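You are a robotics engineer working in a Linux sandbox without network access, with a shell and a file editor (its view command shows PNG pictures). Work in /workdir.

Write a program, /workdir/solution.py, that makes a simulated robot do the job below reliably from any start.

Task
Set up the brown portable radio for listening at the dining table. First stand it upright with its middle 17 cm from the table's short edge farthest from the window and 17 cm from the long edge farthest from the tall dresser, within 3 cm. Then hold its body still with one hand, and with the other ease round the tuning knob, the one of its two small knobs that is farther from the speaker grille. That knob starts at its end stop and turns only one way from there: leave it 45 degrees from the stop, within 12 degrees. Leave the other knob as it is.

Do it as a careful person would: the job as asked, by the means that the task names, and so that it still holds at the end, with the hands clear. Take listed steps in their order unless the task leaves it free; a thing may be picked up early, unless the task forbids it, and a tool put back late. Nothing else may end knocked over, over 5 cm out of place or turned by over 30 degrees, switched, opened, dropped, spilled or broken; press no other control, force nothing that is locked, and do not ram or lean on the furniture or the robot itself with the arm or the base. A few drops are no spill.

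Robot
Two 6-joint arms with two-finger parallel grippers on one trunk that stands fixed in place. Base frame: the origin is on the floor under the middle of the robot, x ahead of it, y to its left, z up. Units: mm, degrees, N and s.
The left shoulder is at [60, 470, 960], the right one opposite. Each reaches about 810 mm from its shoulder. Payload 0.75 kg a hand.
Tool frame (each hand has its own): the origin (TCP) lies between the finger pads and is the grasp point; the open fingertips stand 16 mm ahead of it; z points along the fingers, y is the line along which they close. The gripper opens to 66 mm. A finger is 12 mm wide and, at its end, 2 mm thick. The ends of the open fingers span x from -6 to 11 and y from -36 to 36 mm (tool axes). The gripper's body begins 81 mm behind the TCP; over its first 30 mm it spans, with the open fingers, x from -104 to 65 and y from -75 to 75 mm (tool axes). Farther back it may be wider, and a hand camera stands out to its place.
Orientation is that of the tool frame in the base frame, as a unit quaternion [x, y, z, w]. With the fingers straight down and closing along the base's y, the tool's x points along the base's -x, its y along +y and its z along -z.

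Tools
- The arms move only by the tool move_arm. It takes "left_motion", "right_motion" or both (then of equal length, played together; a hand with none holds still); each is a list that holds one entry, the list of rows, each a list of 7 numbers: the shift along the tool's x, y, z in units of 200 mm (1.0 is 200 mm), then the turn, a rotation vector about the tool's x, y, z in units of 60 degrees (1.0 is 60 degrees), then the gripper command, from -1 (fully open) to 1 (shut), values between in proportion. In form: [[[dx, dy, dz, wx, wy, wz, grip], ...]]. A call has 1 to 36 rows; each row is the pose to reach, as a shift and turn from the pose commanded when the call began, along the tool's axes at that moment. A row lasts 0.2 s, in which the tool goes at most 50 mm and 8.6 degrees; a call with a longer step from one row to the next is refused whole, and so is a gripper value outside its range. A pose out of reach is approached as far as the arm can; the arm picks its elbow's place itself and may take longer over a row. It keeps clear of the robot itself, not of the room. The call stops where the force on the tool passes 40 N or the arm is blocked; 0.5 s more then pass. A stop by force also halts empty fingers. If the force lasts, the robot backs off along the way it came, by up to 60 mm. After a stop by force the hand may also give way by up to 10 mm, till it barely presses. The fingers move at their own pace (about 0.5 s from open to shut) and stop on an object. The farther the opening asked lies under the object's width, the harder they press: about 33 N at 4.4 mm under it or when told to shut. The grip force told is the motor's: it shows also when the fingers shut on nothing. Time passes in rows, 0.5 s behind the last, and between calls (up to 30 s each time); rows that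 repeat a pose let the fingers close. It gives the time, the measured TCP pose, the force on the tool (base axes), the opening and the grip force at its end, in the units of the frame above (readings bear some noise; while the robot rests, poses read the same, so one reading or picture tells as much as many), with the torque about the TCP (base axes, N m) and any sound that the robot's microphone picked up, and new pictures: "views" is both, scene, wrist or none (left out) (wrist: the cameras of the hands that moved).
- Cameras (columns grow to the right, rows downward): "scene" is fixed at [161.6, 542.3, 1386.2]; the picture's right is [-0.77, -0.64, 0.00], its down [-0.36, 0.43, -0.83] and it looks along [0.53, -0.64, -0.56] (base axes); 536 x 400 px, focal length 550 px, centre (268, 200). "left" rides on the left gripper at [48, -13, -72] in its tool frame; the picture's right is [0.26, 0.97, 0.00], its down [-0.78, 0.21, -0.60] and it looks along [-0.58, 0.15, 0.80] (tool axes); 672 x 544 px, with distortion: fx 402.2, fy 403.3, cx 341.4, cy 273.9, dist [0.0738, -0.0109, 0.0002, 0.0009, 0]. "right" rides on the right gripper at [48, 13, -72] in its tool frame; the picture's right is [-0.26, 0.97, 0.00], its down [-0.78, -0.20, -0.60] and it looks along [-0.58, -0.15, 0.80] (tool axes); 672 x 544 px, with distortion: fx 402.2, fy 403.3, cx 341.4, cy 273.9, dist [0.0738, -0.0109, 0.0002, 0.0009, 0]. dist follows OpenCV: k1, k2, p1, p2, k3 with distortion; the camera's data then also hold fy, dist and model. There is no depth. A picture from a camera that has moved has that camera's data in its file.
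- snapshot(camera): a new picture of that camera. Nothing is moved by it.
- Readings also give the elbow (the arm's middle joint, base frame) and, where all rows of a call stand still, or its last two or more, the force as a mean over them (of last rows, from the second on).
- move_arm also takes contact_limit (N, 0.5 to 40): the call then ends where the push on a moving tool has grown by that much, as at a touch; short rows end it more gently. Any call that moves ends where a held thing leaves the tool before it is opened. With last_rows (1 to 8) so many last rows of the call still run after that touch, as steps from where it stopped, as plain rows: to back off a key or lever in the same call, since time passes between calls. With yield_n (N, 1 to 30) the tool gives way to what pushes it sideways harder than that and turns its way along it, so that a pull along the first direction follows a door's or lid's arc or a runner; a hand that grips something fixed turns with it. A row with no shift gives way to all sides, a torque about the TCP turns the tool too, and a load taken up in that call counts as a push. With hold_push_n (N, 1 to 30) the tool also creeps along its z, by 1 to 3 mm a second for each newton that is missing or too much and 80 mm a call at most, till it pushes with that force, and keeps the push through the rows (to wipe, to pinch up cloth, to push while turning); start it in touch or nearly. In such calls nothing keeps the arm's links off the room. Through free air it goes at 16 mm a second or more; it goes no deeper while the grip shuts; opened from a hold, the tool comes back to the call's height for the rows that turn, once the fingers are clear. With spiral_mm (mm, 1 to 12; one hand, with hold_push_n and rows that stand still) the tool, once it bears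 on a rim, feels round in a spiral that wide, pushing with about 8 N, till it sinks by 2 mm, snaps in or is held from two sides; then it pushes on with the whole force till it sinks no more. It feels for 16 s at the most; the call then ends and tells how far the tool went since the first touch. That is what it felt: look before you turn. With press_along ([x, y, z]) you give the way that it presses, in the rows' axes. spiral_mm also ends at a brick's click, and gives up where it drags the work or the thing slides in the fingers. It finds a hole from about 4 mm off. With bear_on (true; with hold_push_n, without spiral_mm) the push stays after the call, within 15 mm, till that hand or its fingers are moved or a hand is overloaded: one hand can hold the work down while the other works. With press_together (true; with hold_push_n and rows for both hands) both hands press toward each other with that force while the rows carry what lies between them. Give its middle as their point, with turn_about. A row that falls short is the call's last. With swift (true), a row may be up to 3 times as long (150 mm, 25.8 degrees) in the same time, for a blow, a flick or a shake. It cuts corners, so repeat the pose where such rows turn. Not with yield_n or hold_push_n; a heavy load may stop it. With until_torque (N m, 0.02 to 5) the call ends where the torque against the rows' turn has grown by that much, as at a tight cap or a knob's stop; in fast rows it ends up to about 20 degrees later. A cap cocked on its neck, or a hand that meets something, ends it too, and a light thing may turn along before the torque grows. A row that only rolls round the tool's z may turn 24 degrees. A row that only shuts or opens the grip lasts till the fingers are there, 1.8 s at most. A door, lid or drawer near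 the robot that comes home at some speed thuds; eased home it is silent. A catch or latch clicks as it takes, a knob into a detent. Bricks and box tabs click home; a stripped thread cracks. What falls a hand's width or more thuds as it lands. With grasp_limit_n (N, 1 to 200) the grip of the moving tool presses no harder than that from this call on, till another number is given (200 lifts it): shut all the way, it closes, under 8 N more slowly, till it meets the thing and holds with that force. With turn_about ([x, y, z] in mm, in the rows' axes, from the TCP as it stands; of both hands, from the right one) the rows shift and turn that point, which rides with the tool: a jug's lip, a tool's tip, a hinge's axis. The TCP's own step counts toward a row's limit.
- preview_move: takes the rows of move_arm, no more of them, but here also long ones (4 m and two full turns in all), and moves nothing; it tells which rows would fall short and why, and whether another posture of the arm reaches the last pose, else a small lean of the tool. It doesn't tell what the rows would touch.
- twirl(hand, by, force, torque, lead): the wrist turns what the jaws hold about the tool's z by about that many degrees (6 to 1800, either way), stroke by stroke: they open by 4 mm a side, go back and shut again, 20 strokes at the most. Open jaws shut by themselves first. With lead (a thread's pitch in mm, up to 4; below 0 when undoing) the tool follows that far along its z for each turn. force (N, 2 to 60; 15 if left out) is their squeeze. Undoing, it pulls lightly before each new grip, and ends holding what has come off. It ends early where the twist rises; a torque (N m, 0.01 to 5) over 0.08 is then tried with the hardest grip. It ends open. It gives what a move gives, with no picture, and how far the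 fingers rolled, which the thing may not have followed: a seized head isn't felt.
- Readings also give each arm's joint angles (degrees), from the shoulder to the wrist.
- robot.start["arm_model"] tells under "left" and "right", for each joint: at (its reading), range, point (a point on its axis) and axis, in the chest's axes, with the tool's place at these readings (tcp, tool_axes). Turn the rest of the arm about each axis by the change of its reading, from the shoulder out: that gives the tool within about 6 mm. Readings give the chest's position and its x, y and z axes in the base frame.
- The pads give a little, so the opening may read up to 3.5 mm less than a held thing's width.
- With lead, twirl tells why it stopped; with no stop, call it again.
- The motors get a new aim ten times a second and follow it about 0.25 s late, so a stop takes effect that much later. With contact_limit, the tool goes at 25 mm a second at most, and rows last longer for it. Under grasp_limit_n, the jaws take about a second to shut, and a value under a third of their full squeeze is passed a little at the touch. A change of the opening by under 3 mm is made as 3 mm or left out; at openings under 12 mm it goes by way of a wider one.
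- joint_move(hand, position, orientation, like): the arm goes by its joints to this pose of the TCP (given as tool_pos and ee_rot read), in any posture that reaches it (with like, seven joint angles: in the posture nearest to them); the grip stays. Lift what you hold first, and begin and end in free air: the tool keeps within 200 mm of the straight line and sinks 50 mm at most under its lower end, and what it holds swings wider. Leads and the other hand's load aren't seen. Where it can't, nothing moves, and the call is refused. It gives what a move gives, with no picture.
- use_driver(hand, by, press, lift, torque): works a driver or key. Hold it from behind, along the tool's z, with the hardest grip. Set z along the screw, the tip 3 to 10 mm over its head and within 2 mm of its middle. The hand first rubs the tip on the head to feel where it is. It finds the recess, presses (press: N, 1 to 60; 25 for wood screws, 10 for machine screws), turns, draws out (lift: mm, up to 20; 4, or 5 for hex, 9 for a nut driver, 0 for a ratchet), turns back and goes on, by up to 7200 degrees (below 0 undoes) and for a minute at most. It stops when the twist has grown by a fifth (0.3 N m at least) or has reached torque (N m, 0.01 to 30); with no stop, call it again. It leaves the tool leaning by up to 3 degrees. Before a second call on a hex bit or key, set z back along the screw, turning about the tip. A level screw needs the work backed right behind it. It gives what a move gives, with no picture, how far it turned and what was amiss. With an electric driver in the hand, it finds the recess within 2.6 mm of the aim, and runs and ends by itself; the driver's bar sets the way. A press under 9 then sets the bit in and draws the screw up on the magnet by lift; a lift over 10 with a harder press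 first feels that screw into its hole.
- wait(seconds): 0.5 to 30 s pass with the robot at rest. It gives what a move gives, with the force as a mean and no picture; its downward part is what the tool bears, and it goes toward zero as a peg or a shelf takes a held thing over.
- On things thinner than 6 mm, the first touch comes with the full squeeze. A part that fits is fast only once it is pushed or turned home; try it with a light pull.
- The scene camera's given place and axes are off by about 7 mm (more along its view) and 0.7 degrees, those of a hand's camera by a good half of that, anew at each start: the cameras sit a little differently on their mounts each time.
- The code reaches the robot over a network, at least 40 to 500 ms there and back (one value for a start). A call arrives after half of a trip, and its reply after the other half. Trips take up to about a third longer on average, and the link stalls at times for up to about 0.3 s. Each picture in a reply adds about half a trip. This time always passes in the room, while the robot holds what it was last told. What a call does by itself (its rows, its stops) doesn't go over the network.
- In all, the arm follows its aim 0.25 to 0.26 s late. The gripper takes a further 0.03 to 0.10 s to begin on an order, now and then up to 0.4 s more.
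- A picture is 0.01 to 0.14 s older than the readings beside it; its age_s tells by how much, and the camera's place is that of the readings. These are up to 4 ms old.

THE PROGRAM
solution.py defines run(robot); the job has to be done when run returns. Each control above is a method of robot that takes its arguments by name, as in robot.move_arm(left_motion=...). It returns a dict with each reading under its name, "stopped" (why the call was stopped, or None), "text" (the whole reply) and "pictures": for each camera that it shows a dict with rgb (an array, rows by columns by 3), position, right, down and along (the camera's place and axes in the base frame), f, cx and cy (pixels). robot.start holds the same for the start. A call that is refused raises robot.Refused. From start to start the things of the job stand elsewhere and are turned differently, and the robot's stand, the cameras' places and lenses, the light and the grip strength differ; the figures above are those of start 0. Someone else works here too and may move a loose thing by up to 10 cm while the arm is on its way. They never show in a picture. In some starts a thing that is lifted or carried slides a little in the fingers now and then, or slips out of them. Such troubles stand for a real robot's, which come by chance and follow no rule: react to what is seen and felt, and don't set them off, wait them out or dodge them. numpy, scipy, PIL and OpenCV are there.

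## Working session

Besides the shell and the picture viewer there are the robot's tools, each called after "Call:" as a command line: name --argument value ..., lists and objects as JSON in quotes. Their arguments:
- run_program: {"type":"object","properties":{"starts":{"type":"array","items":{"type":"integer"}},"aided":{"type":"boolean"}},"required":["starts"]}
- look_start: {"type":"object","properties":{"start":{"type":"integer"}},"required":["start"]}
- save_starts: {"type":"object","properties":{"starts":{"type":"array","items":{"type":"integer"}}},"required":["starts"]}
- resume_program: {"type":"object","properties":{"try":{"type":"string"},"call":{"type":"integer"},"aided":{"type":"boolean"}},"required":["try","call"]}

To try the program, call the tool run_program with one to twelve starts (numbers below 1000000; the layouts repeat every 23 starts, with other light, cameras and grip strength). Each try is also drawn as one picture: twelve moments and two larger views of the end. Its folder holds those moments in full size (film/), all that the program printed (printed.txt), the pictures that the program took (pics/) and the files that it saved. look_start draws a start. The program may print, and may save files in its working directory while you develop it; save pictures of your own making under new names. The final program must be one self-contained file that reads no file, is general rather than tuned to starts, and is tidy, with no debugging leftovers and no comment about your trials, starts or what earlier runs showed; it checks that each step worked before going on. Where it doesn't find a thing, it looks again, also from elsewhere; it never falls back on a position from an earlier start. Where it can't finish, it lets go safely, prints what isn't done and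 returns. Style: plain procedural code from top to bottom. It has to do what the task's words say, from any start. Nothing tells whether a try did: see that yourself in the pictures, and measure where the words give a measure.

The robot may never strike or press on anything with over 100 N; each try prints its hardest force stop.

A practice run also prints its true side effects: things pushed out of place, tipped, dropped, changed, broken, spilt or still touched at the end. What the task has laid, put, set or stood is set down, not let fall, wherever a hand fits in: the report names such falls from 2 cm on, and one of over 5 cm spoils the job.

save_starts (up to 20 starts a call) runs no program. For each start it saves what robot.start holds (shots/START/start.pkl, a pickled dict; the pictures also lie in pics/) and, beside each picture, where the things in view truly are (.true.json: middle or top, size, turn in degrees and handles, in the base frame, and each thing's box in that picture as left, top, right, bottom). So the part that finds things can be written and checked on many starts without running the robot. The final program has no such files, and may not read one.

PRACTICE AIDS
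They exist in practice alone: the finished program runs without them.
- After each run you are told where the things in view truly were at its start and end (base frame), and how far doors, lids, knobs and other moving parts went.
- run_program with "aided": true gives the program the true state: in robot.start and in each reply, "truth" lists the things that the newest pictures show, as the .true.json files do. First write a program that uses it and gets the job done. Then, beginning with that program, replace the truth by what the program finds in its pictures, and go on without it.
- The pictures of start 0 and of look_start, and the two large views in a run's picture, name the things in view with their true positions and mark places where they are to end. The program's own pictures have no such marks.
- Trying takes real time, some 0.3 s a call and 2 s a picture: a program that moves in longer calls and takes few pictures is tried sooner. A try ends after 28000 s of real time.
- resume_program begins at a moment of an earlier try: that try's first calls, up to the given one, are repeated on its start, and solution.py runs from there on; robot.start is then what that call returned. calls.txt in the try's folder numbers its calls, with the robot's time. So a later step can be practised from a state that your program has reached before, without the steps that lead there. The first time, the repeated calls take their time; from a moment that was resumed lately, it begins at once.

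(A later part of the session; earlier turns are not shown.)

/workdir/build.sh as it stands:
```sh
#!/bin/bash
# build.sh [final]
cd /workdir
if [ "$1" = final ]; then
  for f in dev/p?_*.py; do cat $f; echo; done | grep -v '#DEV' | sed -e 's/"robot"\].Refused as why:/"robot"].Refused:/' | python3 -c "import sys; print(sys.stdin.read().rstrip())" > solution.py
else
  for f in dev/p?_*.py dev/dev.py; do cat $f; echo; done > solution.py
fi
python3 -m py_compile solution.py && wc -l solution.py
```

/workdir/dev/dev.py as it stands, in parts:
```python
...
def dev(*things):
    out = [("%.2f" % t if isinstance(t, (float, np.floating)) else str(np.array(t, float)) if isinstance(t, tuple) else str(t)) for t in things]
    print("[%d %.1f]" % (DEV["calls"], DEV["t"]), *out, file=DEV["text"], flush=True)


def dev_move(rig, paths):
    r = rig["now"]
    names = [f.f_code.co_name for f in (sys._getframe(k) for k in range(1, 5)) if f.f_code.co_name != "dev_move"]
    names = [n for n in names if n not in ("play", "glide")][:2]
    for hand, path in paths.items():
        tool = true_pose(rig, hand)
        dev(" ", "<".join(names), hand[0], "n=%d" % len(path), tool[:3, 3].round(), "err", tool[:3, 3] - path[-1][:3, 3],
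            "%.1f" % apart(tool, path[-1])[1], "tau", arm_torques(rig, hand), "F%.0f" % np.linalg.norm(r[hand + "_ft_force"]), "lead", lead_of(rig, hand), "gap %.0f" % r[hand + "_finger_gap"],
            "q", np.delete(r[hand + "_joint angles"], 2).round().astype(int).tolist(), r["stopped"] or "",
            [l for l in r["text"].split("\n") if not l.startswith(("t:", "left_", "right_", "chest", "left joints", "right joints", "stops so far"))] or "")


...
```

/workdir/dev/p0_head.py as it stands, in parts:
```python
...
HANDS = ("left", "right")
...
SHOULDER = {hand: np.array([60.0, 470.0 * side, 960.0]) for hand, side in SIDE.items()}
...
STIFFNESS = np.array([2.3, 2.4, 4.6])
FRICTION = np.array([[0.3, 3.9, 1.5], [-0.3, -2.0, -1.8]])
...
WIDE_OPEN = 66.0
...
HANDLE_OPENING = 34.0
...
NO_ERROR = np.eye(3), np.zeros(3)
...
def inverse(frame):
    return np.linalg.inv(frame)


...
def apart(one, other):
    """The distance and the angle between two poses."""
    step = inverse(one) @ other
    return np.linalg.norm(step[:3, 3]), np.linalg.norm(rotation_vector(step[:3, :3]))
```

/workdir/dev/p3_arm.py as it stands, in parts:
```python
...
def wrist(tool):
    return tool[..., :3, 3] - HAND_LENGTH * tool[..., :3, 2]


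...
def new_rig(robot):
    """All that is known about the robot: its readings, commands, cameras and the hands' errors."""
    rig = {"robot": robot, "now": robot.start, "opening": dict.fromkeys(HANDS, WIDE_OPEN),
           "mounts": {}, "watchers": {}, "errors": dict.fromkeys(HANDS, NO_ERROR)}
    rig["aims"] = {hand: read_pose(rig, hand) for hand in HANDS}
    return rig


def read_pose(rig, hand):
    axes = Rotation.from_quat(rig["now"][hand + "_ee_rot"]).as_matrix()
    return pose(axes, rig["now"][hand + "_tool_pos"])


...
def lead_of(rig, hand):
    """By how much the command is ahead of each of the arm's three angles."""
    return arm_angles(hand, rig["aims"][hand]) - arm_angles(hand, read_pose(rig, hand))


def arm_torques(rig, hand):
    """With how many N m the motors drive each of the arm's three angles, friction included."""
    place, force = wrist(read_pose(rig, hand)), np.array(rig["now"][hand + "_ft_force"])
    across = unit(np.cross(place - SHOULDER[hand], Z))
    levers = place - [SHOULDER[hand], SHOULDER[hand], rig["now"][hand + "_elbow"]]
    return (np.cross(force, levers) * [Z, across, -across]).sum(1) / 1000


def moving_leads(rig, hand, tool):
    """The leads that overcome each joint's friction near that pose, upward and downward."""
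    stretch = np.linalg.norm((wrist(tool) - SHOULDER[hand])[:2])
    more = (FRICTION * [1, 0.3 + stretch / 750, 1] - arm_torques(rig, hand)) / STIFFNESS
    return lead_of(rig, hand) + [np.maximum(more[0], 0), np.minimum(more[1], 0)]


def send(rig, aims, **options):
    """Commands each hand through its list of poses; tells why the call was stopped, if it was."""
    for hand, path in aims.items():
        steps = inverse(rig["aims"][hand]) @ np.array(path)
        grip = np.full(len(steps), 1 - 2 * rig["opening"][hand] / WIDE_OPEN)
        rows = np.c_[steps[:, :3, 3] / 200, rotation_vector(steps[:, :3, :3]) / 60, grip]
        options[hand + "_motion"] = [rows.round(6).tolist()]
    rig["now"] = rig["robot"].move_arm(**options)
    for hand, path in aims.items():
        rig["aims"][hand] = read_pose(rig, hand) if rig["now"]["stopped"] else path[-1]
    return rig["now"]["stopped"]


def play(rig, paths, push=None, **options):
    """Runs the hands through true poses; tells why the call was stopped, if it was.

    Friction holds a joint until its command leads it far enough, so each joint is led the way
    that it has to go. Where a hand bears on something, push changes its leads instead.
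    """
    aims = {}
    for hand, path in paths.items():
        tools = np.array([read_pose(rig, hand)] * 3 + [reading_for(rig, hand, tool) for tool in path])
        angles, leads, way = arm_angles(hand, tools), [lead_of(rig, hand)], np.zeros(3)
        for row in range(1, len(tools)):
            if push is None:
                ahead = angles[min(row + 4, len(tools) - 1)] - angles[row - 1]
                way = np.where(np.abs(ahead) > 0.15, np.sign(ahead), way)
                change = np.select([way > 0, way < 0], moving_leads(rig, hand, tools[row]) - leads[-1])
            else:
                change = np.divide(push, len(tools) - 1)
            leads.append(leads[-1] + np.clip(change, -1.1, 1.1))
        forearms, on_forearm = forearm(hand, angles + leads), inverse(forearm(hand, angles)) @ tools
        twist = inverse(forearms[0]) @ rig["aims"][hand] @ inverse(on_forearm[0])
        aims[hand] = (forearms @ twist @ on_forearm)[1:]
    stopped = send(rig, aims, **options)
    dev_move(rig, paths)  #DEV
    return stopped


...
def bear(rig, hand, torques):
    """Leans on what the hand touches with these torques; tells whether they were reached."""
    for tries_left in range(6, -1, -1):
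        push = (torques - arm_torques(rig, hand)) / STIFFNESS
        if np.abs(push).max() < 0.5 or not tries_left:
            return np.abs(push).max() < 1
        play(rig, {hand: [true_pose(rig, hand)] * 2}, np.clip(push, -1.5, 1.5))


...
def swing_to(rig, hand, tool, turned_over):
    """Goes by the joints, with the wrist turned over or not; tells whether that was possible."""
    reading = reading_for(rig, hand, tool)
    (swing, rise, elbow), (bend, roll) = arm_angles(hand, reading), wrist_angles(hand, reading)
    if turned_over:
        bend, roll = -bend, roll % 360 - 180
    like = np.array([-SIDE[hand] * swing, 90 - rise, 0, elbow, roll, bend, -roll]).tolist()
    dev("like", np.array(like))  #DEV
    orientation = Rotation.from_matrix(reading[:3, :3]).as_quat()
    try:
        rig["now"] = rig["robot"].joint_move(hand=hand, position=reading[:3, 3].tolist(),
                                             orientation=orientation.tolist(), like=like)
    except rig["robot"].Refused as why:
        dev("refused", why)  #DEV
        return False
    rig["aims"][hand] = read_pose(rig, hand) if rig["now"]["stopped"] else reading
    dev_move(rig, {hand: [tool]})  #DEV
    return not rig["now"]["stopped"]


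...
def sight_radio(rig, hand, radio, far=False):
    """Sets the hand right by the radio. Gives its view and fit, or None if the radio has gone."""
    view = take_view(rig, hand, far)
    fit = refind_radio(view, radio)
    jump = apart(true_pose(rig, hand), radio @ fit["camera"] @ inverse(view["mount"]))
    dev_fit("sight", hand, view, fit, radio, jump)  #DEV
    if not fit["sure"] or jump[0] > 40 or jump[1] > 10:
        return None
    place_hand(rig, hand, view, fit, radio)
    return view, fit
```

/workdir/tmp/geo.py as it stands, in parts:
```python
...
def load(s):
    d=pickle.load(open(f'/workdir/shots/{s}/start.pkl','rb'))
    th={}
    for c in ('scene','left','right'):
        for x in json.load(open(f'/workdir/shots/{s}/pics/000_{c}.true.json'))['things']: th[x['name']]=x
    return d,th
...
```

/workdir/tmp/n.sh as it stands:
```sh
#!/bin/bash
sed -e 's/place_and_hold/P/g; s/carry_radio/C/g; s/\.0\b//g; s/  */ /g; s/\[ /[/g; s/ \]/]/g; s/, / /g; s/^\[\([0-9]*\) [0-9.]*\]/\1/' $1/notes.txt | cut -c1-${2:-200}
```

```bash
cd /workdir && cat > tmp/neutral.py <<'E'
import sys,re,glob,numpy as np
# neutral lead (lead - tau/K) along runs: show jumps
K=np.array([2.3,2.4,4.6])
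for d in sys.argv[1:]:
    last={}
    for l in open(d+'/notes.txt'):
        m=re.search(r'^\[(\d+) [\d.]+\]\s+(\S+) ([lr]) n=(\d+) .*tau \[(.*?)\] F(\d+) lead \[(.*?)\] gap (\d+) q (\[.*?\])',l)
        if not m: continue
        tau=np.array(m[5].split(),float); lead=np.array(m[7].split(),float)
        n=lead-tau/K
        h=m[3]
        if h in last and abs(n[1]-last[h][1])>0.8:
            print(d[-12:],m[1],m[2],h,'neutral',n.round(1),'was',last[h].round(1),'tau',tau,'q',m[9])
        last[h]=n
E
python3 tmp/neutral.py runs/015_* runs/014_* | cut -c1-200 | head -80
```

```text
/015_start11 10 reach l neutral [-0.1  1.   0.1] was [ 0.1  0.1 -0.2] tau [ 0.5 -3.7 -0.9] q [49, 39, 65, -49, 35, -19]
/015_start11 17 set_opening<carry_radio l neutral [-0.2  1.5 -0.1] was [-0.5  0.2  0.5] tau [0.3 1.6 1.8] q [47, 49, 53, -48, 35, -20]
/015_start11 19 hoist l neutral [0.2 0.1 0.6] was [0.1 1.2 0.9] tau [-0.4 10.  -5.7] q [47, 49, 52, -45, 36, -24]
/015_start11 50 reach l neutral [0.2 0.4 0.2] was [ 0.2 -0.4 -0.6] tau [ 0.1 -2.5 -1.2] q [39, 30, 58, 5, 79, -13]
/015_start11 58 bear<hold_radio l neutral [-0.3  1.6  0.1] was [-0.2  0.4 -0.4] tau [ 0.8 -8.7  1.7] q [40, 35, 65, 5, 67, -14]
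/015_start11 89 bear<let_go l neutral [-0.1  0.6  0.3] was [-0.4  1.5  0.3] tau [ 0.2 -0.9 -1.4] q [41, 35, 65, 4, 68, -14]
/015_start13 60 reach r neutral [-0.1  1.  -0.4] was [ 0.2  0.  -0.5] tau [-0.4 -2.2 -1.8] q [63, 27, 138, 54, -55, -13]
/015_start13 74 set_opening<twist_knob r neutral [-0.3 -0.4  0.1] was [ 0.1  0.9 -0.2] tau [ 0.   0.8 -0.6] q [49, 30, 132, 27, -51, 17]
/015_start13 75 twist_knob r neutral [-0.1  0.9 -0.1] was [-0.3 -0.4  0.1] tau [0.3 2.9 2.2] q [53, 30, 138, 30, -55, 18]
/015_start13 87 look_round l neutral [ 1.1 -1.  -0.1] was [-0.2  0.2  0.3] tau [-0.4  2.8 -2.4] q [73, -26, 99, -6, 91, 19]
/015_start14 4 look_round r neutral [-0.9 -1.  -0.2] was [-0.   0.2  0. ] tau [0.3 2.7 1.1] q [73, -26, 99, -6, 91, 20]
/015_start14 16 hoist l neutral [-0.1 -0.   0.2] was [-0.1  1.3 -0.3] tau [-0.2  4.1 -2.4] q [23, 33, 65, 20, 77, -71]
/015_start14 45 look_round l neutral [ 0.4 -0.7 -0.3] was [-0.2  0.3  0.3] tau [-0.3  2.7  1.1] q [73, -26, 99, -5, 91, 19]
/015_start14 49 reach l neutral [-0.   0.4 -0.2] was [ 0.4 -0.7 -0.3] tau [ 0.5 -2.1 -1.6] q [62, 7, 85, -15, 77, -2]
/015_start14 61 swing_to<come_before_knob r neutral [-0.1  0.7 -0.6] was [-0.5 -0.7 -0.3] tau [ 0.7 -1.6  1.4] q [79, 6, 108, 106, -58, -79]
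/015_start16 31 let_go l neutral [-0.2 -0.8 -0.7] was [-0.4 -0.  -0.3] tau [-0.5  4.4 -2.4] q [52, 28, 58, -41, 76, -16]
/015_start16 44 hoist l neutral [-0.3  0.  -0. ] was [-0.3  0.8 -0.1] tau [ 0.3  3.8 -4.1] q [42, 37, 67, -39, 50, -17]
/015_start16 82 bear<hold_radio l neutral [-0.4  0.8 -0.6] was [-0.5 -0.  -0.3] tau [ 0.2 -6.   4.2] q [34, 26, 79, 10, 59, -28]
/015_start16 109 bear<let_go l neutral [-0.6 -0.4  0.4] was [-0.3  0.8 -0.4] tau [ 0.9  0.2 -3.4] q [34, 26, 79, 10, 60, -28]
/015_start16 116 look_round l neutral [ 0.2 -1.4 -0.6] was [-0.6 -0.2  0.6] tau [-0.2  2.4 -2.2] q [73, -26, 100, -6, 90, 18]
/015_start19 16 set_opening<carry_radio r neutral [-0.   1.  -0.3] was [-0.   0.2 -0.5] tau [-0.4 -2.6 -1.9] q [71, 40, 66, -58, 50, 3]
/015_start19 17 hoist r neutral [-0.1  0.2  0. ] was [-0.   1.  -0.3] tau [-0.2  4.4 -4.8] q [71, 41, 66, -57, 50, 2]
/015_start19 59 swing_to<come_before_knob r neutral [-0.3  0.7 -0.3] was [-0.2 -0.8  0.1] tau [ 0.5 -1.6  1.6] q [68, 0, 114, 98, -39, -82]
/015_start19 85 bear<let_go l neutral [0.  0.4 0.7] was [0.  1.5 0.1] tau [ 0.2 -0.4 -3.8] q [40, 27, 77, 8, 60, -26]
s/015_start2 8 reach r neutral [0.2 0.7 0.2] was [-0.8 -0.2 -0.2] tau [-0.7 -2.4 -1.6] q [48, 27, 60, -18, 74, -50]
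s/015_start2 17 hoist r neutral [0.3 0.  0.5] was [0.1 0.9 0.5] tau [-0.8  8.3 -6.1] q [37, 46, 56, 17, 28, -78]
s/015_start2 50 look_round r neutral [-0.3 -0.6 -0.2] was [0.2 0.3 0.3] tau [ 0.2  2.5 -2.6] q [73, -26, 99, -6, 91, 18]
s/015_start2 63 bear<hold_radio l neutral [-0.2  1.2 -0.8] was [-0.2  0.2 -0.2] tau [ 0.1 -8.6  4.9] q [42, 20, 90, 6, 52, -10]
s/015_start2 65 bear<hold_radio l neutral [ 0.1  1.8 -0.5] was [-0.2  0.9  0.1] tau [-0.5 -9.   6.4] q [42, 20, 90, 6, 52, -9]
s/015_start2 66 bear<hold_radio l neutral [-0.2  0.5  0.2] was [ 0.1  1.8 -0.5] tau [ 0.5 -4.  -0.9] q [42, 20, 90, 6, 52, -10]
s/015_start2 67 bear<hold_radio l neutral [-0.1  2.  -0.6] was [-0.2  0.5  0.2] tau [ -0.  -10.8   6.3] q [42, 20, 90, 6, 52, -9]
s/015_start2 68 bear<hold_radio l neutral [-0.2  1.1 -0.5] was [-0.1  2.  -0.6] tau [ 0.3 -5.   2.5] q [42, 20, 90, 6, 52, -9]
s/015_start2 71 swing_to<come_before_knob r neutral [-0.2  0.2 -0.1] was [-0.3 -0.6 -0.2] tau [-0.  -0.2  0.2] q [50, -4, 121, 96, -5, -92]
s/015_start2 86 set_opening<twist_knob r neutral [-0.1 -0.1 -0.2] was [ 0.1  1.4 -0.3] tau [ 0.5  0.5 -0.2] q [43, 41, 101, -15, -28, 35]
s/015_start2 87 twist_knob r neutral [-0.1  1.5 -0.2] was [-0.1 -0.1 -0.2] tau [0.4 3.  2.4] q [43, 39, 110, -13, -33, 33]
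s/015_start2 92 swing_to<leave_knob r neutral [-0.1  0.4 -0.3] was [ 0.   1.3 -0.6] tau [ 0.3  2.  -2.5] q [71, -26, 100, -5, 92, 19]
s/015_start3 39 look_round l neutral [ 0.9 -0.9 -0.2] was [0.1 0.1 0.2] tau [-0.4  3.1 -2.4] q [73, -26, 99, -6, 91, 19]
s/015_start3 43 reach l neutral [0.1 0.2 0.2] was [ 0.9 -0.9 -0.2] tau [ 0.4 -1.3 -2.1] q [59, 13, 78, -14, 83, 10]
s/015_start3 55 swing_to<come_before_knob r neutral [ 0.1  0.6 -0.2] was [-0.9 -0.8 -0.4] tau [-0.3 -1.1  1.1] q [60, 4, 110, 101, -27, -85]
s/015_start3 58 reach r neutral [-0.5  1.4 -0.4] was [-0.1  0.3 -0.5] tau [-0.1 -2.7 -1.3] q [57, 39, 108, 45, -38, -23]
s/015_start3 68 set_opening<twist_knob r neutral [ 0.2  2.  -0.9] was [-0.1  1.1 -0.5] tau [0.1 1.6 0.5] q [57, 48, 87, 69, -39, -67]
s/015_start3 72 set_opening<twist_knob r neutral [-0.3  1.2 -0.3] was [-0.1  2.3 -0.7] tau [0.3 4.3 0.6] q [49, 44, 95, 19, -29, 14]
s/015_start3 79 bear<let_go l neutral [-0.1  0.2  0.5] was [ 0.   1.3 -0.2] tau [ 0.6 -0.3 -2.6] q [34, 26, 79, 14, 61, -32]
s/015_start3 85 look_round l neutral [ 0.6 -0.3 -0.1] was [0.1 0.6 0.6] tau [-0.4  2.3 -2.2] q [72, -26, 99, -5, 91, 18]
s/015_start5 16 hoist r neutral [-0.1  0.2  0.3] was [-0.1  1.   0.4] tau [ 0.2  3.5 -3.4] q [52, 40, 65, -40, 41, -19]
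s/015_start5 18 hoist r neutral [-0.1  1.2 -0.2] was [ 0.1 -0.3  0.3] tau [ 0.5  3.4 -3.5] q [52, 39, 62, -40, 44, -21]
s/015_start5 19 hoist r neutral [-0.1 -0.3  0.4] was [-0.1  1.2 -0.2] tau [ 0.5  9.8 -5.9] q [52, 39, 62, -39, 44, -21]
s/015_start5 20 hoist r neutral [ 0.1  1.5 -0.1] was [-0.1 -0.3  0.4] tau [-0.3  3.3 -1.5] q [54, 39, 62, -37, 42, -26]
s/015_start5 35 set_opening<let_go r neutral [-0.   0.6 -0.2] was [-0.1  1.5 -0.2] tau [ 0.1  2.7 -1.1] q [57, 39, 63, -20, 29, -51]
s/015_start5 38 look_round r neutral [-1.  -0.9 -0.3] was [-0.5  0.3 -0.1] tau [0.3 3.1 1. ] q [73, -26, 99, -6, 91, 18]
s/015_start5 51 hoist l neutral [-0.2 -1.   0.3] was [-0.2  0.4  0. ] tau [ 0.7  9.6 -6. ] q [48, 35, 62, -15, 76, -6]
s/015_start5 64 bear<let_go l neutral [-0.   0.5  0.2] was [ 0.  -0.4  0.8] tau [ 0.1 -1.9  2.5] q [50, 35, 63, -15, 70, -16]
s/015_start5 83 bear<hold_radio l neutral [ 0.1  1.1 -0.2] was [-0.3  0.3  0.2] tau [-0.8 -7.2  4.7] q [38, 25, 82, 17, 57, -38]
s/015_start5 86 swing_to<come_before_knob r neutral [-0.2  0.8 -0.2] was [-0.8 -0.7 -0.4] tau [ 0.6 -1.9  0.5] q [78, 2, 112, 108, -52, -77]
s/015_start6 8 reach r neutral [-0.3  0.2  0. ] was [-0.3 -0.8 -0.8] tau [-0.5 -1.8 -1.9] q [65, 27, 60, -14, 74, -42]
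s/015_start6 17 set_opening<carry_radio r neutral [ 0.4  1.6 -0. ] was [0.4 0.3 0.5] tau [-0.8  1.6  1.1] q [58, 42, 65, -35, 20, -18]
s/015_start6 19 hoist r neutral [-0.2  0.  -0.1] was [ 0.1  1.1 -0.2] tau [-0.1  9.5 -5.6] q [58, 42, 64, -31, 22, -22]
s/015_start6 90 bear<hold_radio l neutral [-0.   2.4 -0.2] was [-0.1  1.2  0.2] tau [-0.2 -9.   5.8] q [45, 35, 66, 12, 59, -29]
s/015_start6 91 bear<hold_radio l neutral [0.  1.3 0.3] was [-0.   2.4 -0.2] tau [-0.  -4.3  1.5] q [45, 35, 66, 12, 59, -29]
s/015_start6 127 let_go l neutral [-0.1  0.2  0.1] was [-0.1  1.   1.1] tau [0.3 4.6 1.1] q [44, 28, 67, 12, 64, -29]
s/015_start7 16 hoist l neutral [ 0.  -0.6  0.5] was [-0.1  0.4 -0.4] tau [ 0.   5.4 -4.7] q [58, 36, 69, -37, 45, -14]
s/015_start7 24 hoist l neutral [ 0.3  0.3 -0.4] was [ 0.1 -0.5  0.7] tau [-0.9  5.2  0.1] q [59, 36, 66, -44, 63, 4]
s/015_start7 28 hoist l neutral [ 0.2 -0.5  0.6] was [ 0.2  0.5 -0.3] tau [-0.2  9.4 -6.2] q [58, 36, 66, -45, 74, 14]
s/015_start7 56 bear<hold_radio l neutral [-0.   1.   0.6] was [-0.1  0.1  0. ] tau [-0.2 -5.9  1. ] q [42, 24, 82, 6, 57, -11]
s/015_start7 76 set_opening<twist_knob r neutral [-0.1  0.9  0.1] was [0.2 1.7 0.1] tau [ 0.7 -0.7 -0.3] q [44, 41, 104, -3, -30, 30]
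s/015_start8 4 look_round l neutral [ 1.3  0.5 -0.4] was [ 0.2 -0.5 -0. ] tau [-0.4 -2.1 -1.3] q [73, -24, 98, -6, 92, 19]
s/015_start8 17 hoist l neutral [-0.2 -0.8  0.3] was [0.  0.2 0.7] tau [ 0.5  8.3 -5.8] q [18, 27, 76, 25, 71, -86]
s/015_start8 38 bear<let_go l neutral [-0.   1.   0.7] was [ 0.  -0.2  0.4] tau [-0.2 -2.4 -0.6] q [35, 28, 76, 17, 55, -49]
s/015_start8 40 bear<let_go l neutral [0.3 0.2 0.6] was [ 0.4  1.4 -0.4] tau [ 0.1  2.9 -4.4] q [35, 27, 76, 18, 55, -49]
s/015_start8 41 bear<let_go l neutral [ 0.2  1.4 -0.5] was [0.3 0.2 0.6] tau [-1.2 -2.8  3.3] q [34, 27, 77, 18, 55, -49]
s/015_start8 42 bear<let_go l neutral [-0.1  0.3  0.1] was [ 0.2  1.4 -0.5] tau [ 0.7  2.5 -3.3] q [34, 27, 77, 18, 55, -49]
s/015_start8 62 bear<hold_radio l neutral [ 0.2  1.4 -0.2] was [ 0.4  0.3 -0.6] tau [ 0.  -7.8  1.7] q [35, 26, 80, 10, 60, -46]
s/015_start8 65 swing_to<come_before_knob r neutral [-0.2  0.6 -0.5] was [-0.3 -1.2 -0.3] tau [ 0.4 -1.3 -2.6] q [71, 11, 101, 110, -47, -89]
s/015_start8 83 set_opening<twist_knob r neutral [0.1 3.  0.1] was [ 0.4  1.4 -0.3] tau [-0.  -0.1 -0.9] q [55, 45, 94, 45, -30, -4]
s/015_start8 84 twist_knob r neutral [-0.3  1.2 -0. ] was [0.1 3.  0.1] tau [0.9 3.7 1.9] q [58, 40, 102, 44, -34, -1]
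s/015_start8 91 bear<let_go l neutral [ 0.  -0.1  0.5] was [ 0.1  1.2 -0.5] tau [ 0.2  3.2 -4.4] q [35, 26, 79, 10, 60, -46]
s/015_start8 92 bear<let_go l neutral [0.  1.1 0.2] was [ 0.  -0.1  0.5] tau [-0.1 -2.9  1.9] q [35, 26, 79, 10, 60, -46]
s/015_start9 17 hoist r neutral [-0.1 -0.  -0. ] was [ 0.   0.9 -0.2] tau [-0.5  5.3 -4.5] q [63, 38, 70, -53, 50, -5]
s/015_start9 21 hoist r neutral [-0.   1.6 -0.2] was [0.  0.7 0. ] tau [-0.2  4.5  0.8] q [63, 37, 67, -52, 51, -7]
s/015_start9 25 set_opening<let_go r neutral [-0.1  0.2  0.1] was [ 0.1  1.3 -0.2] tau [-0.1  2.8 -2.7] q [63, 38, 67, -52, 51, -7]Traceback (most recent call last):
  File "/workdir/tmp/neutral.py", line 10, in <module>
    n=lead-tau/K
           ~~~^~
ValueError: operands could not be broadcast together with shapes (2,) (3,) 
```

```bash
cd /workdir && for s in 13 2 3 7 11 5; do echo == $s; tmp/n.sh runs/015_start$s 250 | grep -E "twist_knob" ; done
```

```text
== 13
70 set_opening<twist_knob r n=1 [427. -167. 823.] err [0. 0. 0.] 0 tau [-1. -2.5 -1.5] F13 lead [-0.1 0.1 -0.7] gap 26 q [59 33 122 66 -55 -48] 
71 twist_knob<tune r n=23 [428. -172. 821.] err [-1. 0.3 -1.2] 0.7 tau [-1. -2.3 0.7] F9 lead [-0.3 -0.1 -0.] gap 26 q [49 30 132 27 -51 17] 
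74 set_opening<twist_knob r n=1 [428. -172. 821.] err [0. 0. 0.] 0 tau [0. 0.8 -0.6] F3 lead [-0.3 -0.1 -0.] gap 39 q [49 30 132 27 -51 17] 
75 twist_knob r n=6 [393. -185. 811.] err [-1.5 -3.2 -9.9] 1.1 tau [0.3 2.9 2.2] F17 lead [0. 2.1 0.4] gap 39 q [53 30 138 30 -55 18] 
== 2
82 set_opening<twist_knob r n=1 [478. -16. 822.] err [0. 0. 0.] 0 tau [-1.2 -1.9 -1.5] F13 lead [-0.1 0.4 -0.7] gap 27 q [53 42 99 43 -32 -52] 
83 twist_knob<tune r n=23 [482. -22. 823.] err [0.8 -2.1 0.5] 0.6 tau [-0.1 -3. 0.3] F9 lead [0.1 0.1 -0.2] gap 27 q [43 41 101 -15 -28 35] 
86 set_opening<twist_knob r n=1 [483. -22. 823.] err [0. 0. 0.] 0 tau [0.5 0.5 -0.2] F2 lead [0.1 0.1 -0.2] gap 39 q [43 41 101 -15 -28 35] 
87 twist_knob r n=6 [455. -48. 809.] err [-1.8 -2.2 -13.7] 1.5 tau [0.4 3. 2.4] F18 lead [0.1 2.7 0.3] gap 39 q [43 39 110 -13 -33 33] 
== 3
68 set_opening<twist_knob r n=1 [493. 1. 820.] err [0. 0. 0.] 0 tau [0.1 1.6 0.5] F8 lead [0.2 2.7 -0.8] gap 27 q [57 48 87 69 -39 -67] 
69 twist_knob<tune r n=23 [495. -1. 820.] err [-0.4 1.8 -0.5] 0.5 tau [-0. 3.1 2.6] F21 lead [-0.1 3.6 -0.1] gap 27 q [49 45 95 19 -28 14] 
72 set_opening<twist_knob r n=1 [495. 2. 828.] err [0. 0. 0.] 0 tau [0.3 4.3 0.6] F16 lead [-0.2 3. -0.2] gap 39 q [49 44 95 19 -29 14] 
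73 twist_knob r n=6 [467. -16. 831.] err [2.8 -0.6 3.] 0.5 tau [0.5 3.5 1.6] F17 lead [0.1 2.8 0.2] gap 39 q [51 40 104 19 -34 15] 
== 7
72 set_opening<twist_knob r n=1 [471. -30. 822.] err [0. 0. 0.] 0 tau [-0.8 -1.4 -1.2] F10 lead [-0.2 0.4 -0.5] gap 27 q [54 42 100 51 -35 -54] 
73 twist_knob<tune r n=23 [477. -38. 821.] err [2.4 -4.2 -1.8] 0.8 tau [0.1 -3.6 -0.5] F13 lead [0.2 0.2 -0.] gap 27 q [44 40 104 -3 -30 30] 
76 set_opening<twist_knob r n=1 [476. -38. 819.] err [0. 0. 0.] 0 tau [0.7 -0.7 -0.3] F4 lead [0.2 0.6 -0.] gap 39 q [44 41 104 -3 -30 30] 
77 twist_knob r n=6 [447. -60. 814.] err [-1. -1.4 -4.6] 0.8 tau [0.2 2.8 1.8] F16 lead [0.1 2.5 0.3] gap 39 q [44 38 113 -2 -35 29] 
== 11
74 set_opening<twist_knob r n=1 [502. -55. 822.] err [0. 0. 0.] 0 tau [-0.9 -1.9 -2.] F14 lead [-0.1 0.3 -0.7] gap 27 q [53 41 102 46 -38 -59] 
75 twist_knob<tune r n=23 [504. -56. 825.] err [-0.8 2.2 3.7] 1 tau [-0.7 -3.2 2.5] F9 lead [-0.5 -0.1 0.1] gap 27 q [44 39 106 -3 -31 19] 
78 set_opening<twist_knob r n=1 [504. -58. 821.] err [0. 0. 0.] 0 tau [-0.4 -1.6 1.4] F5 lead [-0.3 0.3 0.1] gap 39 q [44 39 107 -3 -31 20] 
79 twist_knob r n=6 [474. -79. 819.] err [-0.5 -0.8 -2.] 0.5 tau [-0. 3.3 1.4] F15 lead [0.1 2.3 0.] gap 39 q [44 36 115 -2 -36 19] 
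== 5
101 set_opening<twist_knob r n=1 [420. -32. 822.] err [0. 0. 0.] 0 tau [-0.2 -2.3 1.4] F5 lead [-0.1 0.4 0.3] gap 27 q [66 45 95 86 -54 -71] 
102 twist_knob<tune r n=23 [423. -38. 826.] err [1.1 -1.5 3.9] 0.3 tau [-0.5 2.6 0.9] F11 lead [0.1 2.2 -0.] gap 27 q [58 39 108 51 -41 -3] 
105 set_opening<twist_knob r n=1 [422. -37. 826.] err [0. 0. 0.] 0 tau [-0.7 3.2 1.2] F15 lead [0.1 2.2 -0.] gap 39 q [58 38 108 50 -41 -2] 
106 twist_knob r n=6 [385. -45. 822.] err [-3.4 1.7 -4.1] 1 tau [0.8 3.7 1.7] F18 lead [0.1 2.6 0.2] gap 39 q [62 36 114 52 -44 0] 
```

```bash
cd /workdir && tmp/n.sh runs/015_start2 200 | awk '$1>=60 && $1<=70'; tmp/n.sh runs/015_start8 200 | awk '$1>=32 && $1<=46';  tmp/n.sh runs/015_start9 200 | awk '$1>=13 && $1<=28'
```

```text
60 truth [451 87 856] 42.00 0 760.00 [451 87 944] [0 0]
60 watch right sure 122 0.95 0.87 seen off [0.9 0.3 -1.3] [-0. 0.1 0.3]
61 set_opening<hold_radio l n=1 [429. 125. 943.] err [0. 0. 0.] 0 tau [-0.2 -2.1 2.1] F7 lead [-0.3 -0.7 0.2] gap 17 q [42 18 90 6 54 -10] 
62 hold_radio l n=3 [432. 122. 932.] err [-0.9 0.2 0.4] 0.1 tau [-0.2 -2.6 1.6] F6 lead [-0.3 -0.9 0.1] gap 17 q [42 20 90 6 52 -10] 
63 bear<hold_radio l n=2 [432. 122. 932.] err [0.3 0. -0.3] 0.1 tau [0.1 -8.6 4.9] F19 lead [-0.2 -2.4 0.3] gap 17 q [42 20 90 6 52 -10] 
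64 bear<hold_radio l n=2 [432. 122. 932.] err [-0. 0. 0.1] 0.3 tau [-0.1 -5.9 0.] F20 lead [-0.2 -1.6 0.1] gap 17 q [42 20 90 6 52 -9] 
65 bear<hold_radio l n=2 [432. 122. 932.] err [-0. -0.1 -0.2] 0.2 tau [-0.5 -9. 6.4] F22 lead [-0.1 -2. 0.9] gap 17 q [42 20 90 6 52 -9] 
66 bear<hold_radio l n=2 [432. 122. 932.] err [-0.1 0.1 0.2] 0.4 tau [0.5 -4. -0.9] F17 lead [0. -1.2 0.] gap 17 q [42 20 90 6 52 -10] 
67 bear<hold_radio l n=2 [432. 122. 932.] err [0.3 0. -0.1] 0.3 tau [-0. -10.8 6.3] F24 lead [-0.1 -2.5 0.8] gap 17 q [42 20 90 6 52 -9] 
68 bear<hold_radio l n=2 [432. 122. 932.] err [-0.2 0. 0.1] 0 tau [0.3 -5. 2.5] F11 lead [-0.1 -1. 0.] gap 17 q [42 20 90 6 52 -9] 
69 set_opening<hold_radio l n=1 [432. 122. 933.] err [0. 0. 0.] 0 tau [0.6 -4.4 1.6] F10 lead [-0. -1.1 0.1] gap 7 q [42 20 90 6 52 -10] 
70 truth [452 88 856] 42.00 1 760.00 [453 89 944] [0 0]
70 hold [-1.2 -0.6 0.6] True
70 like [49.6 6.5 0. 109.6 100.2 -5. -100.2]
32 hoist l n=2 [494. 105. 964.] err [2.4 -0.5 3.4] 0.7 tau [0. 5.4 -1.2] F14 lead [-0.1 2.4 -0.2] gap 12 q [36 28 73 17 57 -48] 
33 hoist l n=2 [492. 105. 961.] err [0.8 -0.1 0.5] 0.3 tau [-0.8 6.6 -1.3] F18 lead [-0.2 2.7 -0.1] gap 12 q [36 28 74 17 57 -48] 
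34 hoist l n=2 [489. 105. 955.] err [-1.8 -0.6 -1.5] 0.5 tau [0.2 6.4 -1.] F19 lead [-0. 2.5 -0.2] gap 12 q [36 28 75 17 56 -48] 
35 hoist l n=2 [490. 105. 954.] err [-0.3 -1.4 2.8] 0.5 tau [0.3 4.9 -0.9] F14 lead [0.2 2.3 0.3] gap 12 q [36 28 75 17 56 -49] 
36 hoist l n=2 [492. 109. 951.] err [2.4 2.4 1.2] 0.5 tau [-1.2 5.5 0.5] F23 lead [-0.1 2.5 0.1] gap 12 q [35 27 76 17 55 -49] 
37 bear<let_go l n=2 [493. 110. 951.] err [0.6 1.3 -0.3] 0.2 tau [0.4 2.8 -2.8] F10 lead [0.2 1. -0.2] gap 12 q [35 27 76 17 55 -49] 
38 bear<let_go l n=2 [493. 111. 950.] err [0.2 0.9 -0.9] 0.4 tau [-0.2 -2.4 -0.6] F12 lead [-0.1 -0. 0.6] gap 12 q [35 28 76 17 55 -49] 
39 bear<let_go l n=2 [493. 113. 948.] err [0.2 2.3 -1.6] 0.3 tau [-1.6 -1.5 2.6] F13 lead [-0.3 0.8 0.2] gap 12 q [35 27 76 18 55 -49] 
40 bear<let_go l n=2 [494. 115. 948.] err [0.6 1.6 -0.1] 0.3 tau [0.1 2.9 -4.4] F19 lead [0.3 1.4 -0.4] gap 12 q [35 27 76 18 55 -49] 
41 bear<let_go l n=2 [496. 118. 946.] err [1.8 3.5 -1.7] 0.4 tau [-1.2 -2.8 3.3] F13 lead [-0.3 0.2 0.2] gap 12 q [34 27 77 18 55 -49] 
42 bear<let_go l n=2 [496. 119. 947.] err [0. 0.3 0.2] 0.1 tau [0.7 2.5 -3.3] F14 lead [0.2 1.3 -0.6] gap 12 q [34 27 77 18 55 -49] 
43 truth [494 114 857] 19.00 2 760.00 [496 115 945] [0 0]
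44 set_opening<let_go l n=1 [498. 118. 949.] err [0. 0. 0.] 0 tau [0.3 1.5 -1.5] F6 lead [0.2 1.3 -0.3] gap 34 q [34 27 77 18 54 -49] 
45 let_go l n=7 [490. 144. 1003.] err [1.5 0.2 3.3] 0.5 tau [-0. 4.9 0.4] F19 lead [0. 2. 0.6] gap 34 q [32 21 77 18 61 -49] 
46 let_go l n=4 [457. 146. 1060.] err [-1.2 1.6 -0.1] 0.4 tau [0. 3.8 -2.3] F8 lead [-0.1 1.5 -0.7] gap 34 q [34 14 75 16 68 -45] 
13 reach r n=8 [459. 12. 943.] err [-3. 2.4 -1.2] 0.4 tau [-1. -2.6 -2.1] F23 lead [-0.3 -0.4 -0.8] gap 34 q [63 37 71 -55 50 -3] 
14 reach r n=2 [463. 12. 944.] err [0.8 1.6 0.1] 0.4 tau [-0.1 -2.1 -2.1] F21 lead [-0.2 -0.2 -0.4] gap 34 q [63 37 70 -54 50 -4] 
15 truth [456 -1 856] 0.00 0 760.00 [456 -1 944] [0 0]
15 watch left sure 98 0.77 0.79 seen off [-0.2 0.1 0.1] [0. -0. -0.]
16 set_opening<C r n=1 [461. 12. 938.] err [0. 0. 0.] 0 tau [-0.7 -1.4 -1.] F12 lead [-0.3 0.3 -0.4] gap 8 q [63 38 70 -54 50 -4] 
17 hoist r n=2 [461. 12. 939.] err [-1.4 -1.2 -3.9] 0.4 tau [-0.5 5.3 -4.5] F16 lead [-0.3 2.2 -1.] gap 8 q [63 38 70 -53 50 -5] 
18 hoist r n=2 [462. 13. 948.] err [-0.4 -1.6 -0.3] 0.9 tau [0.1 6.5 -6.] F23 lead [-0.3 2.7 -1.] gap 8 q [63 37 68 -52 51 -6] 
19 hoist r n=2 [464. 15. 955.] err [0.8 -0.9 0.3] 0.6 tau [-0.5 5.5 -3.9] F13 lead [-0.2 3. -0.8] gap 26 q [63 37 67 -52 52 -7] 
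21 hoist r n=2 [464. 16. 955.] err [1.3 1.3 4.7] 1 tau [-0.2 4.5 0.8] F23 lead [-0.1 3.5 0.] gap 10 q [63 37 67 -52 51 -7] 
22 bear<let_go r n=2 [464. 17. 954.] err [-0.1 0.5 -1.8] 0.3 tau [-0.1 1.5 0.2] F7 lead [-0. 2. -0.4] gap 10 q [63 38 67 -52 51 -6] 
23 bear<let_go r n=2 [464. 16. 954.] err [-0.4 -0.4 0.1] 0.7 tau [-0.3 0.2 -1.] F7 lead [-0. 1.4 -0.4] gap 10 q [63 38 67 -52 51 -7] 
24 truth [470 6 867] 0.00 2 766.00 [469 3 955] [0 0]
25 set_opening<let_go r n=1 [463. 17. 954.] err [0. 0. 0.] 0 tau [-0.1 2.8 -2.7] F10 lead [-0.1 1.4 -0.5] gap 36 q [63 38 67 -52 51 -7] 
26 let_go r n=7 [423. 14. 992.] err [1.8 1.9 -1.4] 1.1 tau [0.3 4.5 1.4] F25 lead [0. 2.3 0.6] gap 34 q [67 31 71 -53 55 -6] 
27 let_go r n=4 [389. 12. 1051.] err [-2.5 0.4 -2.2] 0.2 tau [0.7 4.1 -2.8] F10 lead [-0.3 2.3 -0.6] gap 34 q [70 26 68 -49 64 -11] 
28 look_round l n=16 [161. 221. 1149.] err [0.6 0.8 -1.3] 0.3 tau [0.2 -1. 0.8] F3 lead [0.7 -0.9 -0.1] gap 66 q [72 -25 99 -5 91 18] 
28 look_round r n=16 [157. -225. 1156.] err [-3.1 -5. 6.4] 1.7 tau [-0.2 2.3 1.7] F14 lead [-1.4 0.5 0.] gap 66 q [73 -26 99 -6 91 18] 
```

```bash
cd /workdir && cat > tmp/jump.py <<'E'
import sys,pickle,re,numpy as np
sys.path.insert(0,'/workdir')
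src=open('dev/p0_head.py').read()+open('dev/p1_see.py').read()+open('dev/p2_table.py').read()+open('dev/p3_arm.py').read()
exec(src)
np.set_printoptions(precision=1,suppress=True)
for d in sys.argv[1:]:
    log=pickle.load(open(d+'/log.pkl','rb'))
    for e in log:
        if e['tag']=='sight' and 'right' in e['pictures'] and e['r']['right_joint angles'][5]<0 and e['fit']['sure']:
            rig={'now':e['r']}
            tool=e['radio']@e['fit']['camera']@inverse(e['mount'])
            used=e['camera']@inverse(e['mount'])
            print(d[-11:],e['call'],'vs raw',np.array(apart(read_pose(rig,'right'),tool)),'vs used',np.array(apart(used,tool)),e['fit']['front'])
            break
E
python3 tmp/jump.py runs/015_* runs/014_*; grep -h " sight " runs/01[45]_*/notes.txt | awk '{print $(NF-1), $NF}' | tr -d '[]' | sort -k1 -n | tail -8
```

```text
015_start11 64 vs raw [23.   6.7] vs used [3.2 4.7] 60
015_start13 59 vs raw [9.  1.5] vs used [11.   1.4] 58
015_start14 63 vs raw [9.9 4. ] vs used [7.6 0.9] 50
015_start16 87 vs raw [10.9  2.9] vs used [9.6 2.4] 82
015_start19 63 vs raw [24.4  4.8] vs used [28.1  7.3] 47
/015_start2 73 vs raw [12.8  2.4] vs used [7.9 3.1] 74
/015_start3 57 vs raw [16.   3.5] vs used [11.2  1.6] 67
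/015_start5 88 vs raw [15.6  3.8] vs used [19.1  5.3] 80
/015_start6 100 vs raw [20.6  4. ] vs used [18.5  3.9] 93
/015_start7 61 vs raw [17.6  4.4] vs used [5.9 2.7] 62
/015_start8 67 vs raw [4.1 3.1] vs used [8.7 3.4] 59
/015_start9 83 vs raw [19.7  3.5] vs used [8.4 3.9] 55
/014_start0 71 vs raw [27.7  3.9] vs used [15.7  3.9] 80
/014_start1 111 vs raw [12.3  1.8] vs used [3.5 2.9] 62
014_start10 68 vs raw [21.9  1.8] vs used [1.4 3.2] 69
014_start11 96 vs raw [21.6  6.6] vs used [7.1 4.8] 67
014_start12 83 vs raw [18.1  7.8] vs used [10.  5.] 88
014_start15 169 vs raw [7.6 5. ] vs used [7.1 3. ] 63
014_start17 61 vs raw [15.7  2.6] vs used [18.7  2.6] 66
/014_start6 101 vs raw [35.   4.3] vs used [14.4  4.1] 93
18.6 3.8
18.7 2.6
19.1 5.3
21.3 2.6
24. 4.5
25.9 6.6
28.1 7.3
35.1 5.4
```

```bash
cd /workdir && rm -rf dev_v2 && cp -r dev dev_v2 && python3 - <<'E'
import re
p='dev/p3_arm.py'; s=open(p).read()
s=s.replace('''    rig = {"robot": robot, "now": robot.start, "opening": dict.fromkeys(HANDS, WIDE_OPEN),
           "mounts": {}, "watchers": {}, "errors": dict.fromkeys(HANDS, NO_ERROR)}
    rig["aims"] = {hand: read_pose(rig, hand) for hand in HANDS}
    return rig
''','''    rig = {"robot": robot, "now": robot.start, "opening": dict.fromkeys(HANDS, WIDE_OPEN),
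           "aims": {}, "sags": {}, "mounts": {}, "watchers": {}, "errors": dict.fromkeys(HANDS, NO_ERROR)}
    for hand in HANDS:
        note_aim(rig, hand, read_pose(rig, hand), free=True)
    return rig
''')
s=s.replace('''def moving_leads(rig, hand, tool):
    """The leads that overcome each joint's friction near that pose, upward and downward."""
    stretch = np.linalg.norm((wrist(tool) - SHOULDER[hand])[:2])
    more = (FRICTION * [1, 0.3 + stretch / 750, 1] - arm_torques(rig, hand)) / STIFFNESS
    return lead_of(rig, hand) + [np.maximum(more[0], 0), np.minimum(more[1], 0)]


def send(rig, aims, **options):
''','''def note_aim(rig, hand, aim, free):
    """Keeps the hand's command. A free hand also shows the sag: the leads that give no torque."""
    stopped = rig["now"].get("stopped")
    rig["aims"][hand] = read_pose(rig, hand) if stopped else aim
    if free or stopped:
        rig["sags"][hand] = lead_of(rig, hand) - arm_torques(rig, hand) / STIFFNESS


def moving_leads(rig, hand, tool):
    """The leads that overcome each joint's friction near that pose, upward and downward."""
    stretch = np.linalg.norm((wrist(tool) - SHOULDER[hand])[:2])
    upward, downward = rig["sags"][hand] + FRICTION * [1, 0.3 + stretch / 750, 1] / STIFFNESS
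    return np.array([np.maximum(upward, lead_of(rig, hand)), np.minimum(downward, lead_of(rig, hand))])


def send(rig, aims, moving_freely=False, **options):
''')
s=s.replace('''        rig["aims"][hand] = read_pose(rig, hand) if rig["now"]["stopped"] else path[-1]
''','''        note_aim(rig, hand, path[-1], moving_freely and rig["opening"][hand] >= HANDLE_OPENING)
''')
s=s.replace("stopped = send(rig, aims, **options)","stopped = send(rig, aims, push is None, **options)")
s=s.replace('''        push = (torques - arm_torques(rig, hand)) / STIFFNESS
        if np.abs(push).max() < 0.5 or not tries_left:''','''        push = rig["sags"][hand] + torques / STIFFNESS - lead_of(rig, hand)
        if np.abs(push).max() < 0.3 or not tries_left:''')
s=s.replace('''    rig["aims"][hand] = read_pose(rig, hand) if rig["now"]["stopped"] else reading
''','''    note_aim(rig, hand, reading, free=True)
''')
s=s.replace("jump[0] > 40 or jump[1] > 10","jump[0] > 55 or jump[1] > 13")
open(p,'w').write(s)
p='dev/dev.py'; s=open(p).read()
s=s.replace('''"lead", lead_of(rig, hand),''','''"lead", lead_of(rig, hand), "sag", rig["sags"][hand],''')
open(p,'w').write(s)
E
./build.sh
```

```text
1158 solution.py
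```

Call:
run_program --starts '[18,20,21,22,4,8]' --aided true

```text
start 18: the program ran to its end; ended at 157 s after 95 calls; force stops 0; side effects: none; picture: runs/016_start18/film.png
truly, at the start (base frame, mm): radio middle [571.0, 215.0, 856.0], turned -90.0 degrees; dining table top [1096.0, 318.0, 760.0], turned -135.0 degrees; radio tuning knob middle [519.0, 116.0, 816.0], turned to 0.0 degrees (shut 0.0, open 270.0); radio volume knob middle [519.0, 163.0, 816.0], turned to 0.0 degrees (shut 0.0, open 270.0)
truly, at the end (base frame, mm): radio middle [489.0, 109.0, 856.0], turned -73.0 degrees; radio tuning knob middle [469.0, 0.0, 816.0], turned to 44.8 degrees (shut 0.0, open 270.0)
truly, parts that move: radio tuning knob turns from 0 (shut) to 270 (open) degrees: 0 at the start, 0 to 44.8 on the way, 44.8 at the end; radio volume knob turns from 0 (shut) to 270 (open) degrees: 0 at the start, 0 to 0 on the way, 0 at the end
Done: the radio stands 2 mm from its place, with its tuning knob turned.

start 20: the program ran to its end; ended at 127 s after 90 calls; force stops 0; side effects: none; picture: runs/016_start20/film.png
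truly, at the start (base frame, mm): radio middle [554.0, 154.0, 856.0], turned -90.0 degrees; dining table top [1096.0, 318.0, 760.0], turned -135.0 degrees; radio tuning knob middle [503.0, 55.0, 816.0], turned to 0.0 degrees (shut 0.0, open 270.0); radio volume knob middle [503.0, 102.0, 816.0], turned to 0.0 degrees (shut 0.0, open 270.0)
truly, at the end (base frame, mm): radio middle [494.0, 99.0, 856.0], turned -70.0 degrees; dining table top [1096.0, 318.0, 760.0], turned -135.0 degrees; radio tuning knob middle [479.0, -11.0, 816.0], turned to 45.4 degrees (shut 0.0, open 270.0)
truly, parts that move: radio tuning knob turns from 0 (shut) to 270 (open) degrees: 0 at the start, 0 to 45.4 on the way, 45.4 at the end; radio volume knob turns from 0 (shut) to 270 (open) degrees: 0 at the start, 0 to 0 on the way, 0 at the end
Done: the radio stands 10 mm from its place, with its tuning knob turned.

start 21: the program ran to its end; ended at 148 s after 91 calls; force stops 0; side effects: none; picture: runs/016_start21/film.png
truly, at the start (base frame, mm): radio middle [503.0, 191.0, 856.0], turned -90.0 degrees; dining table top [1061.0, 283.0, 760.0], turned -135.0 degrees; radio tuning knob middle [451.0, 92.0, 816.0], turned to 0.0 degrees (shut 0.0, open 270.0); radio volume knob middle [451.0, 139.0, 816.0], turned to 0.0 degrees (shut 0.0, open 270.0)
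truly, at the end (base frame, mm): radio middle [455.0, 68.0, 856.0], turned -72.0 degrees; radio tuning knob middle [436.0, -41.0, 816.0], turned to 45.9 degrees (shut 0.0, open 270.0)
truly, parts that move: radio tuning knob turns from 0 (shut) to 270 (open) degrees: 0 at the start, 0 to 45.9 on the way, 45.9 at the end; radio volume knob turns from 0 (shut) to 270 (open) degrees: 0 at the start, 0 to 0 on the way, 0 at the end
Done: the radio stands 6 mm from its place, with its tuning knob turned.

start 22: the program ran to its end; ended at 147 s after 91 calls; force stops 0; side effects: none; picture: runs/016_start22/film.png
truly, at the start (base frame, mm): radio middle [568.0, 91.0, 856.0], turned -90.0 degrees; dining table top [1061.0, 283.0, 760.0], turned -135.0 degrees; radio tuning knob middle [517.0, -8.0, 816.0], turned to 0.0 degrees (shut 0.0, open 270.0); radio volume knob middle [517.0, 39.0, 816.0], turned to 0.0 degrees (shut 0.0, open 270.0)
truly, at the end (base frame, mm): radio middle [457.0, 74.0, 856.0], turned -65.0 degrees; dining table top [1061.0, 283.0, 760.0], turned -135.0 degrees; radio tuning knob middle [451.0, -37.0, 816.0], turned to 44.0 degrees (shut 0.0, open 270.0)
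truly, parts that move: radio tuning knob turns from 0 (shut) to 270 (open) degrees: 0 at the start, 0 to 44 on the way, 44 at the end; radio volume knob turns from 0 (shut) to 270 (open) degrees: 0 at the start, 0 to 0 on the way, 0 at the end
Done: the radio stands 2 mm from its place, with its tuning knob turned.

start 4: the program ran to its end; ended at 127 s after 88 calls; force stops 0; side effects: none; picture: runs/016_start4/film.png
truly, at the start (base frame, mm): radio middle [531.0, 116.0, 856.0], turned -90.0 degrees; dining table top [1061.0, 283.0, 760.0], turned -135.0 degrees; radio tuning knob middle [480.0, 17.0, 816.0], turned to 0.0 degrees (shut 0.0, open 270.0); radio volume knob middle [480.0, 64.0, 816.0], turned to 0.0 degrees (shut 0.0, open 270.0)
truly, at the end (base frame, mm): radio middle [454.0, 73.0, 856.0], turned -65.0 degrees; radio tuning knob middle [449.0, -38.0, 816.0], turned to 46.2 degrees (shut 0.0, open 270.0)
truly, parts that move: radio tuning knob turns from 0 (shut) to 270 (open) degrees: 0 at the start, 0 to 46.2 on the way, 46.2 at the end; radio volume knob turns from 0 (shut) to 270 (open) degrees: 0 at the start, 0 to 0 on the way, 0 at the end
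Done: the radio stands 1 mm from its place, with its tuning knob turned.

start 8: the program ran to its end; ended at 154 s after 95 calls; force stops 0; side effects: none; picture: runs/016_start8/film.png
truly, at the start (base frame, mm): radio middle [523.0, 237.0, 856.0], turned -90.0 degrees; dining table top [1096.0, 318.0, 760.0], turned -135.0 degrees; radio tuning knob middle [472.0, 138.0, 816.0], turned to 0.0 degrees (shut 0.0, open 270.0); radio volume knob middle [472.0, 185.0, 816.0], turned to 0.0 degrees (shut 0.0, open 270.0)
truly, at the end (base frame, mm): radio middle [493.0, 114.0, 856.0], turned -71.0 degrees; radio tuning knob middle [477.0, 4.0, 816.0], turned to 46.4 degrees (shut 0.0, open 270.0)
truly, parts that move: radio tuning knob turns from 0 (shut) to 270 (open) degrees: 0 at the start, 0 to 46.4 on the way, 46.4 at the end; radio volume knob turns from 0 (shut) to 270 (open) degrees: 0 at the start, 0 to 0 on the way, 0 at the end
Done: the radio stands 8 mm from its place, with its tuning knob turned.
```

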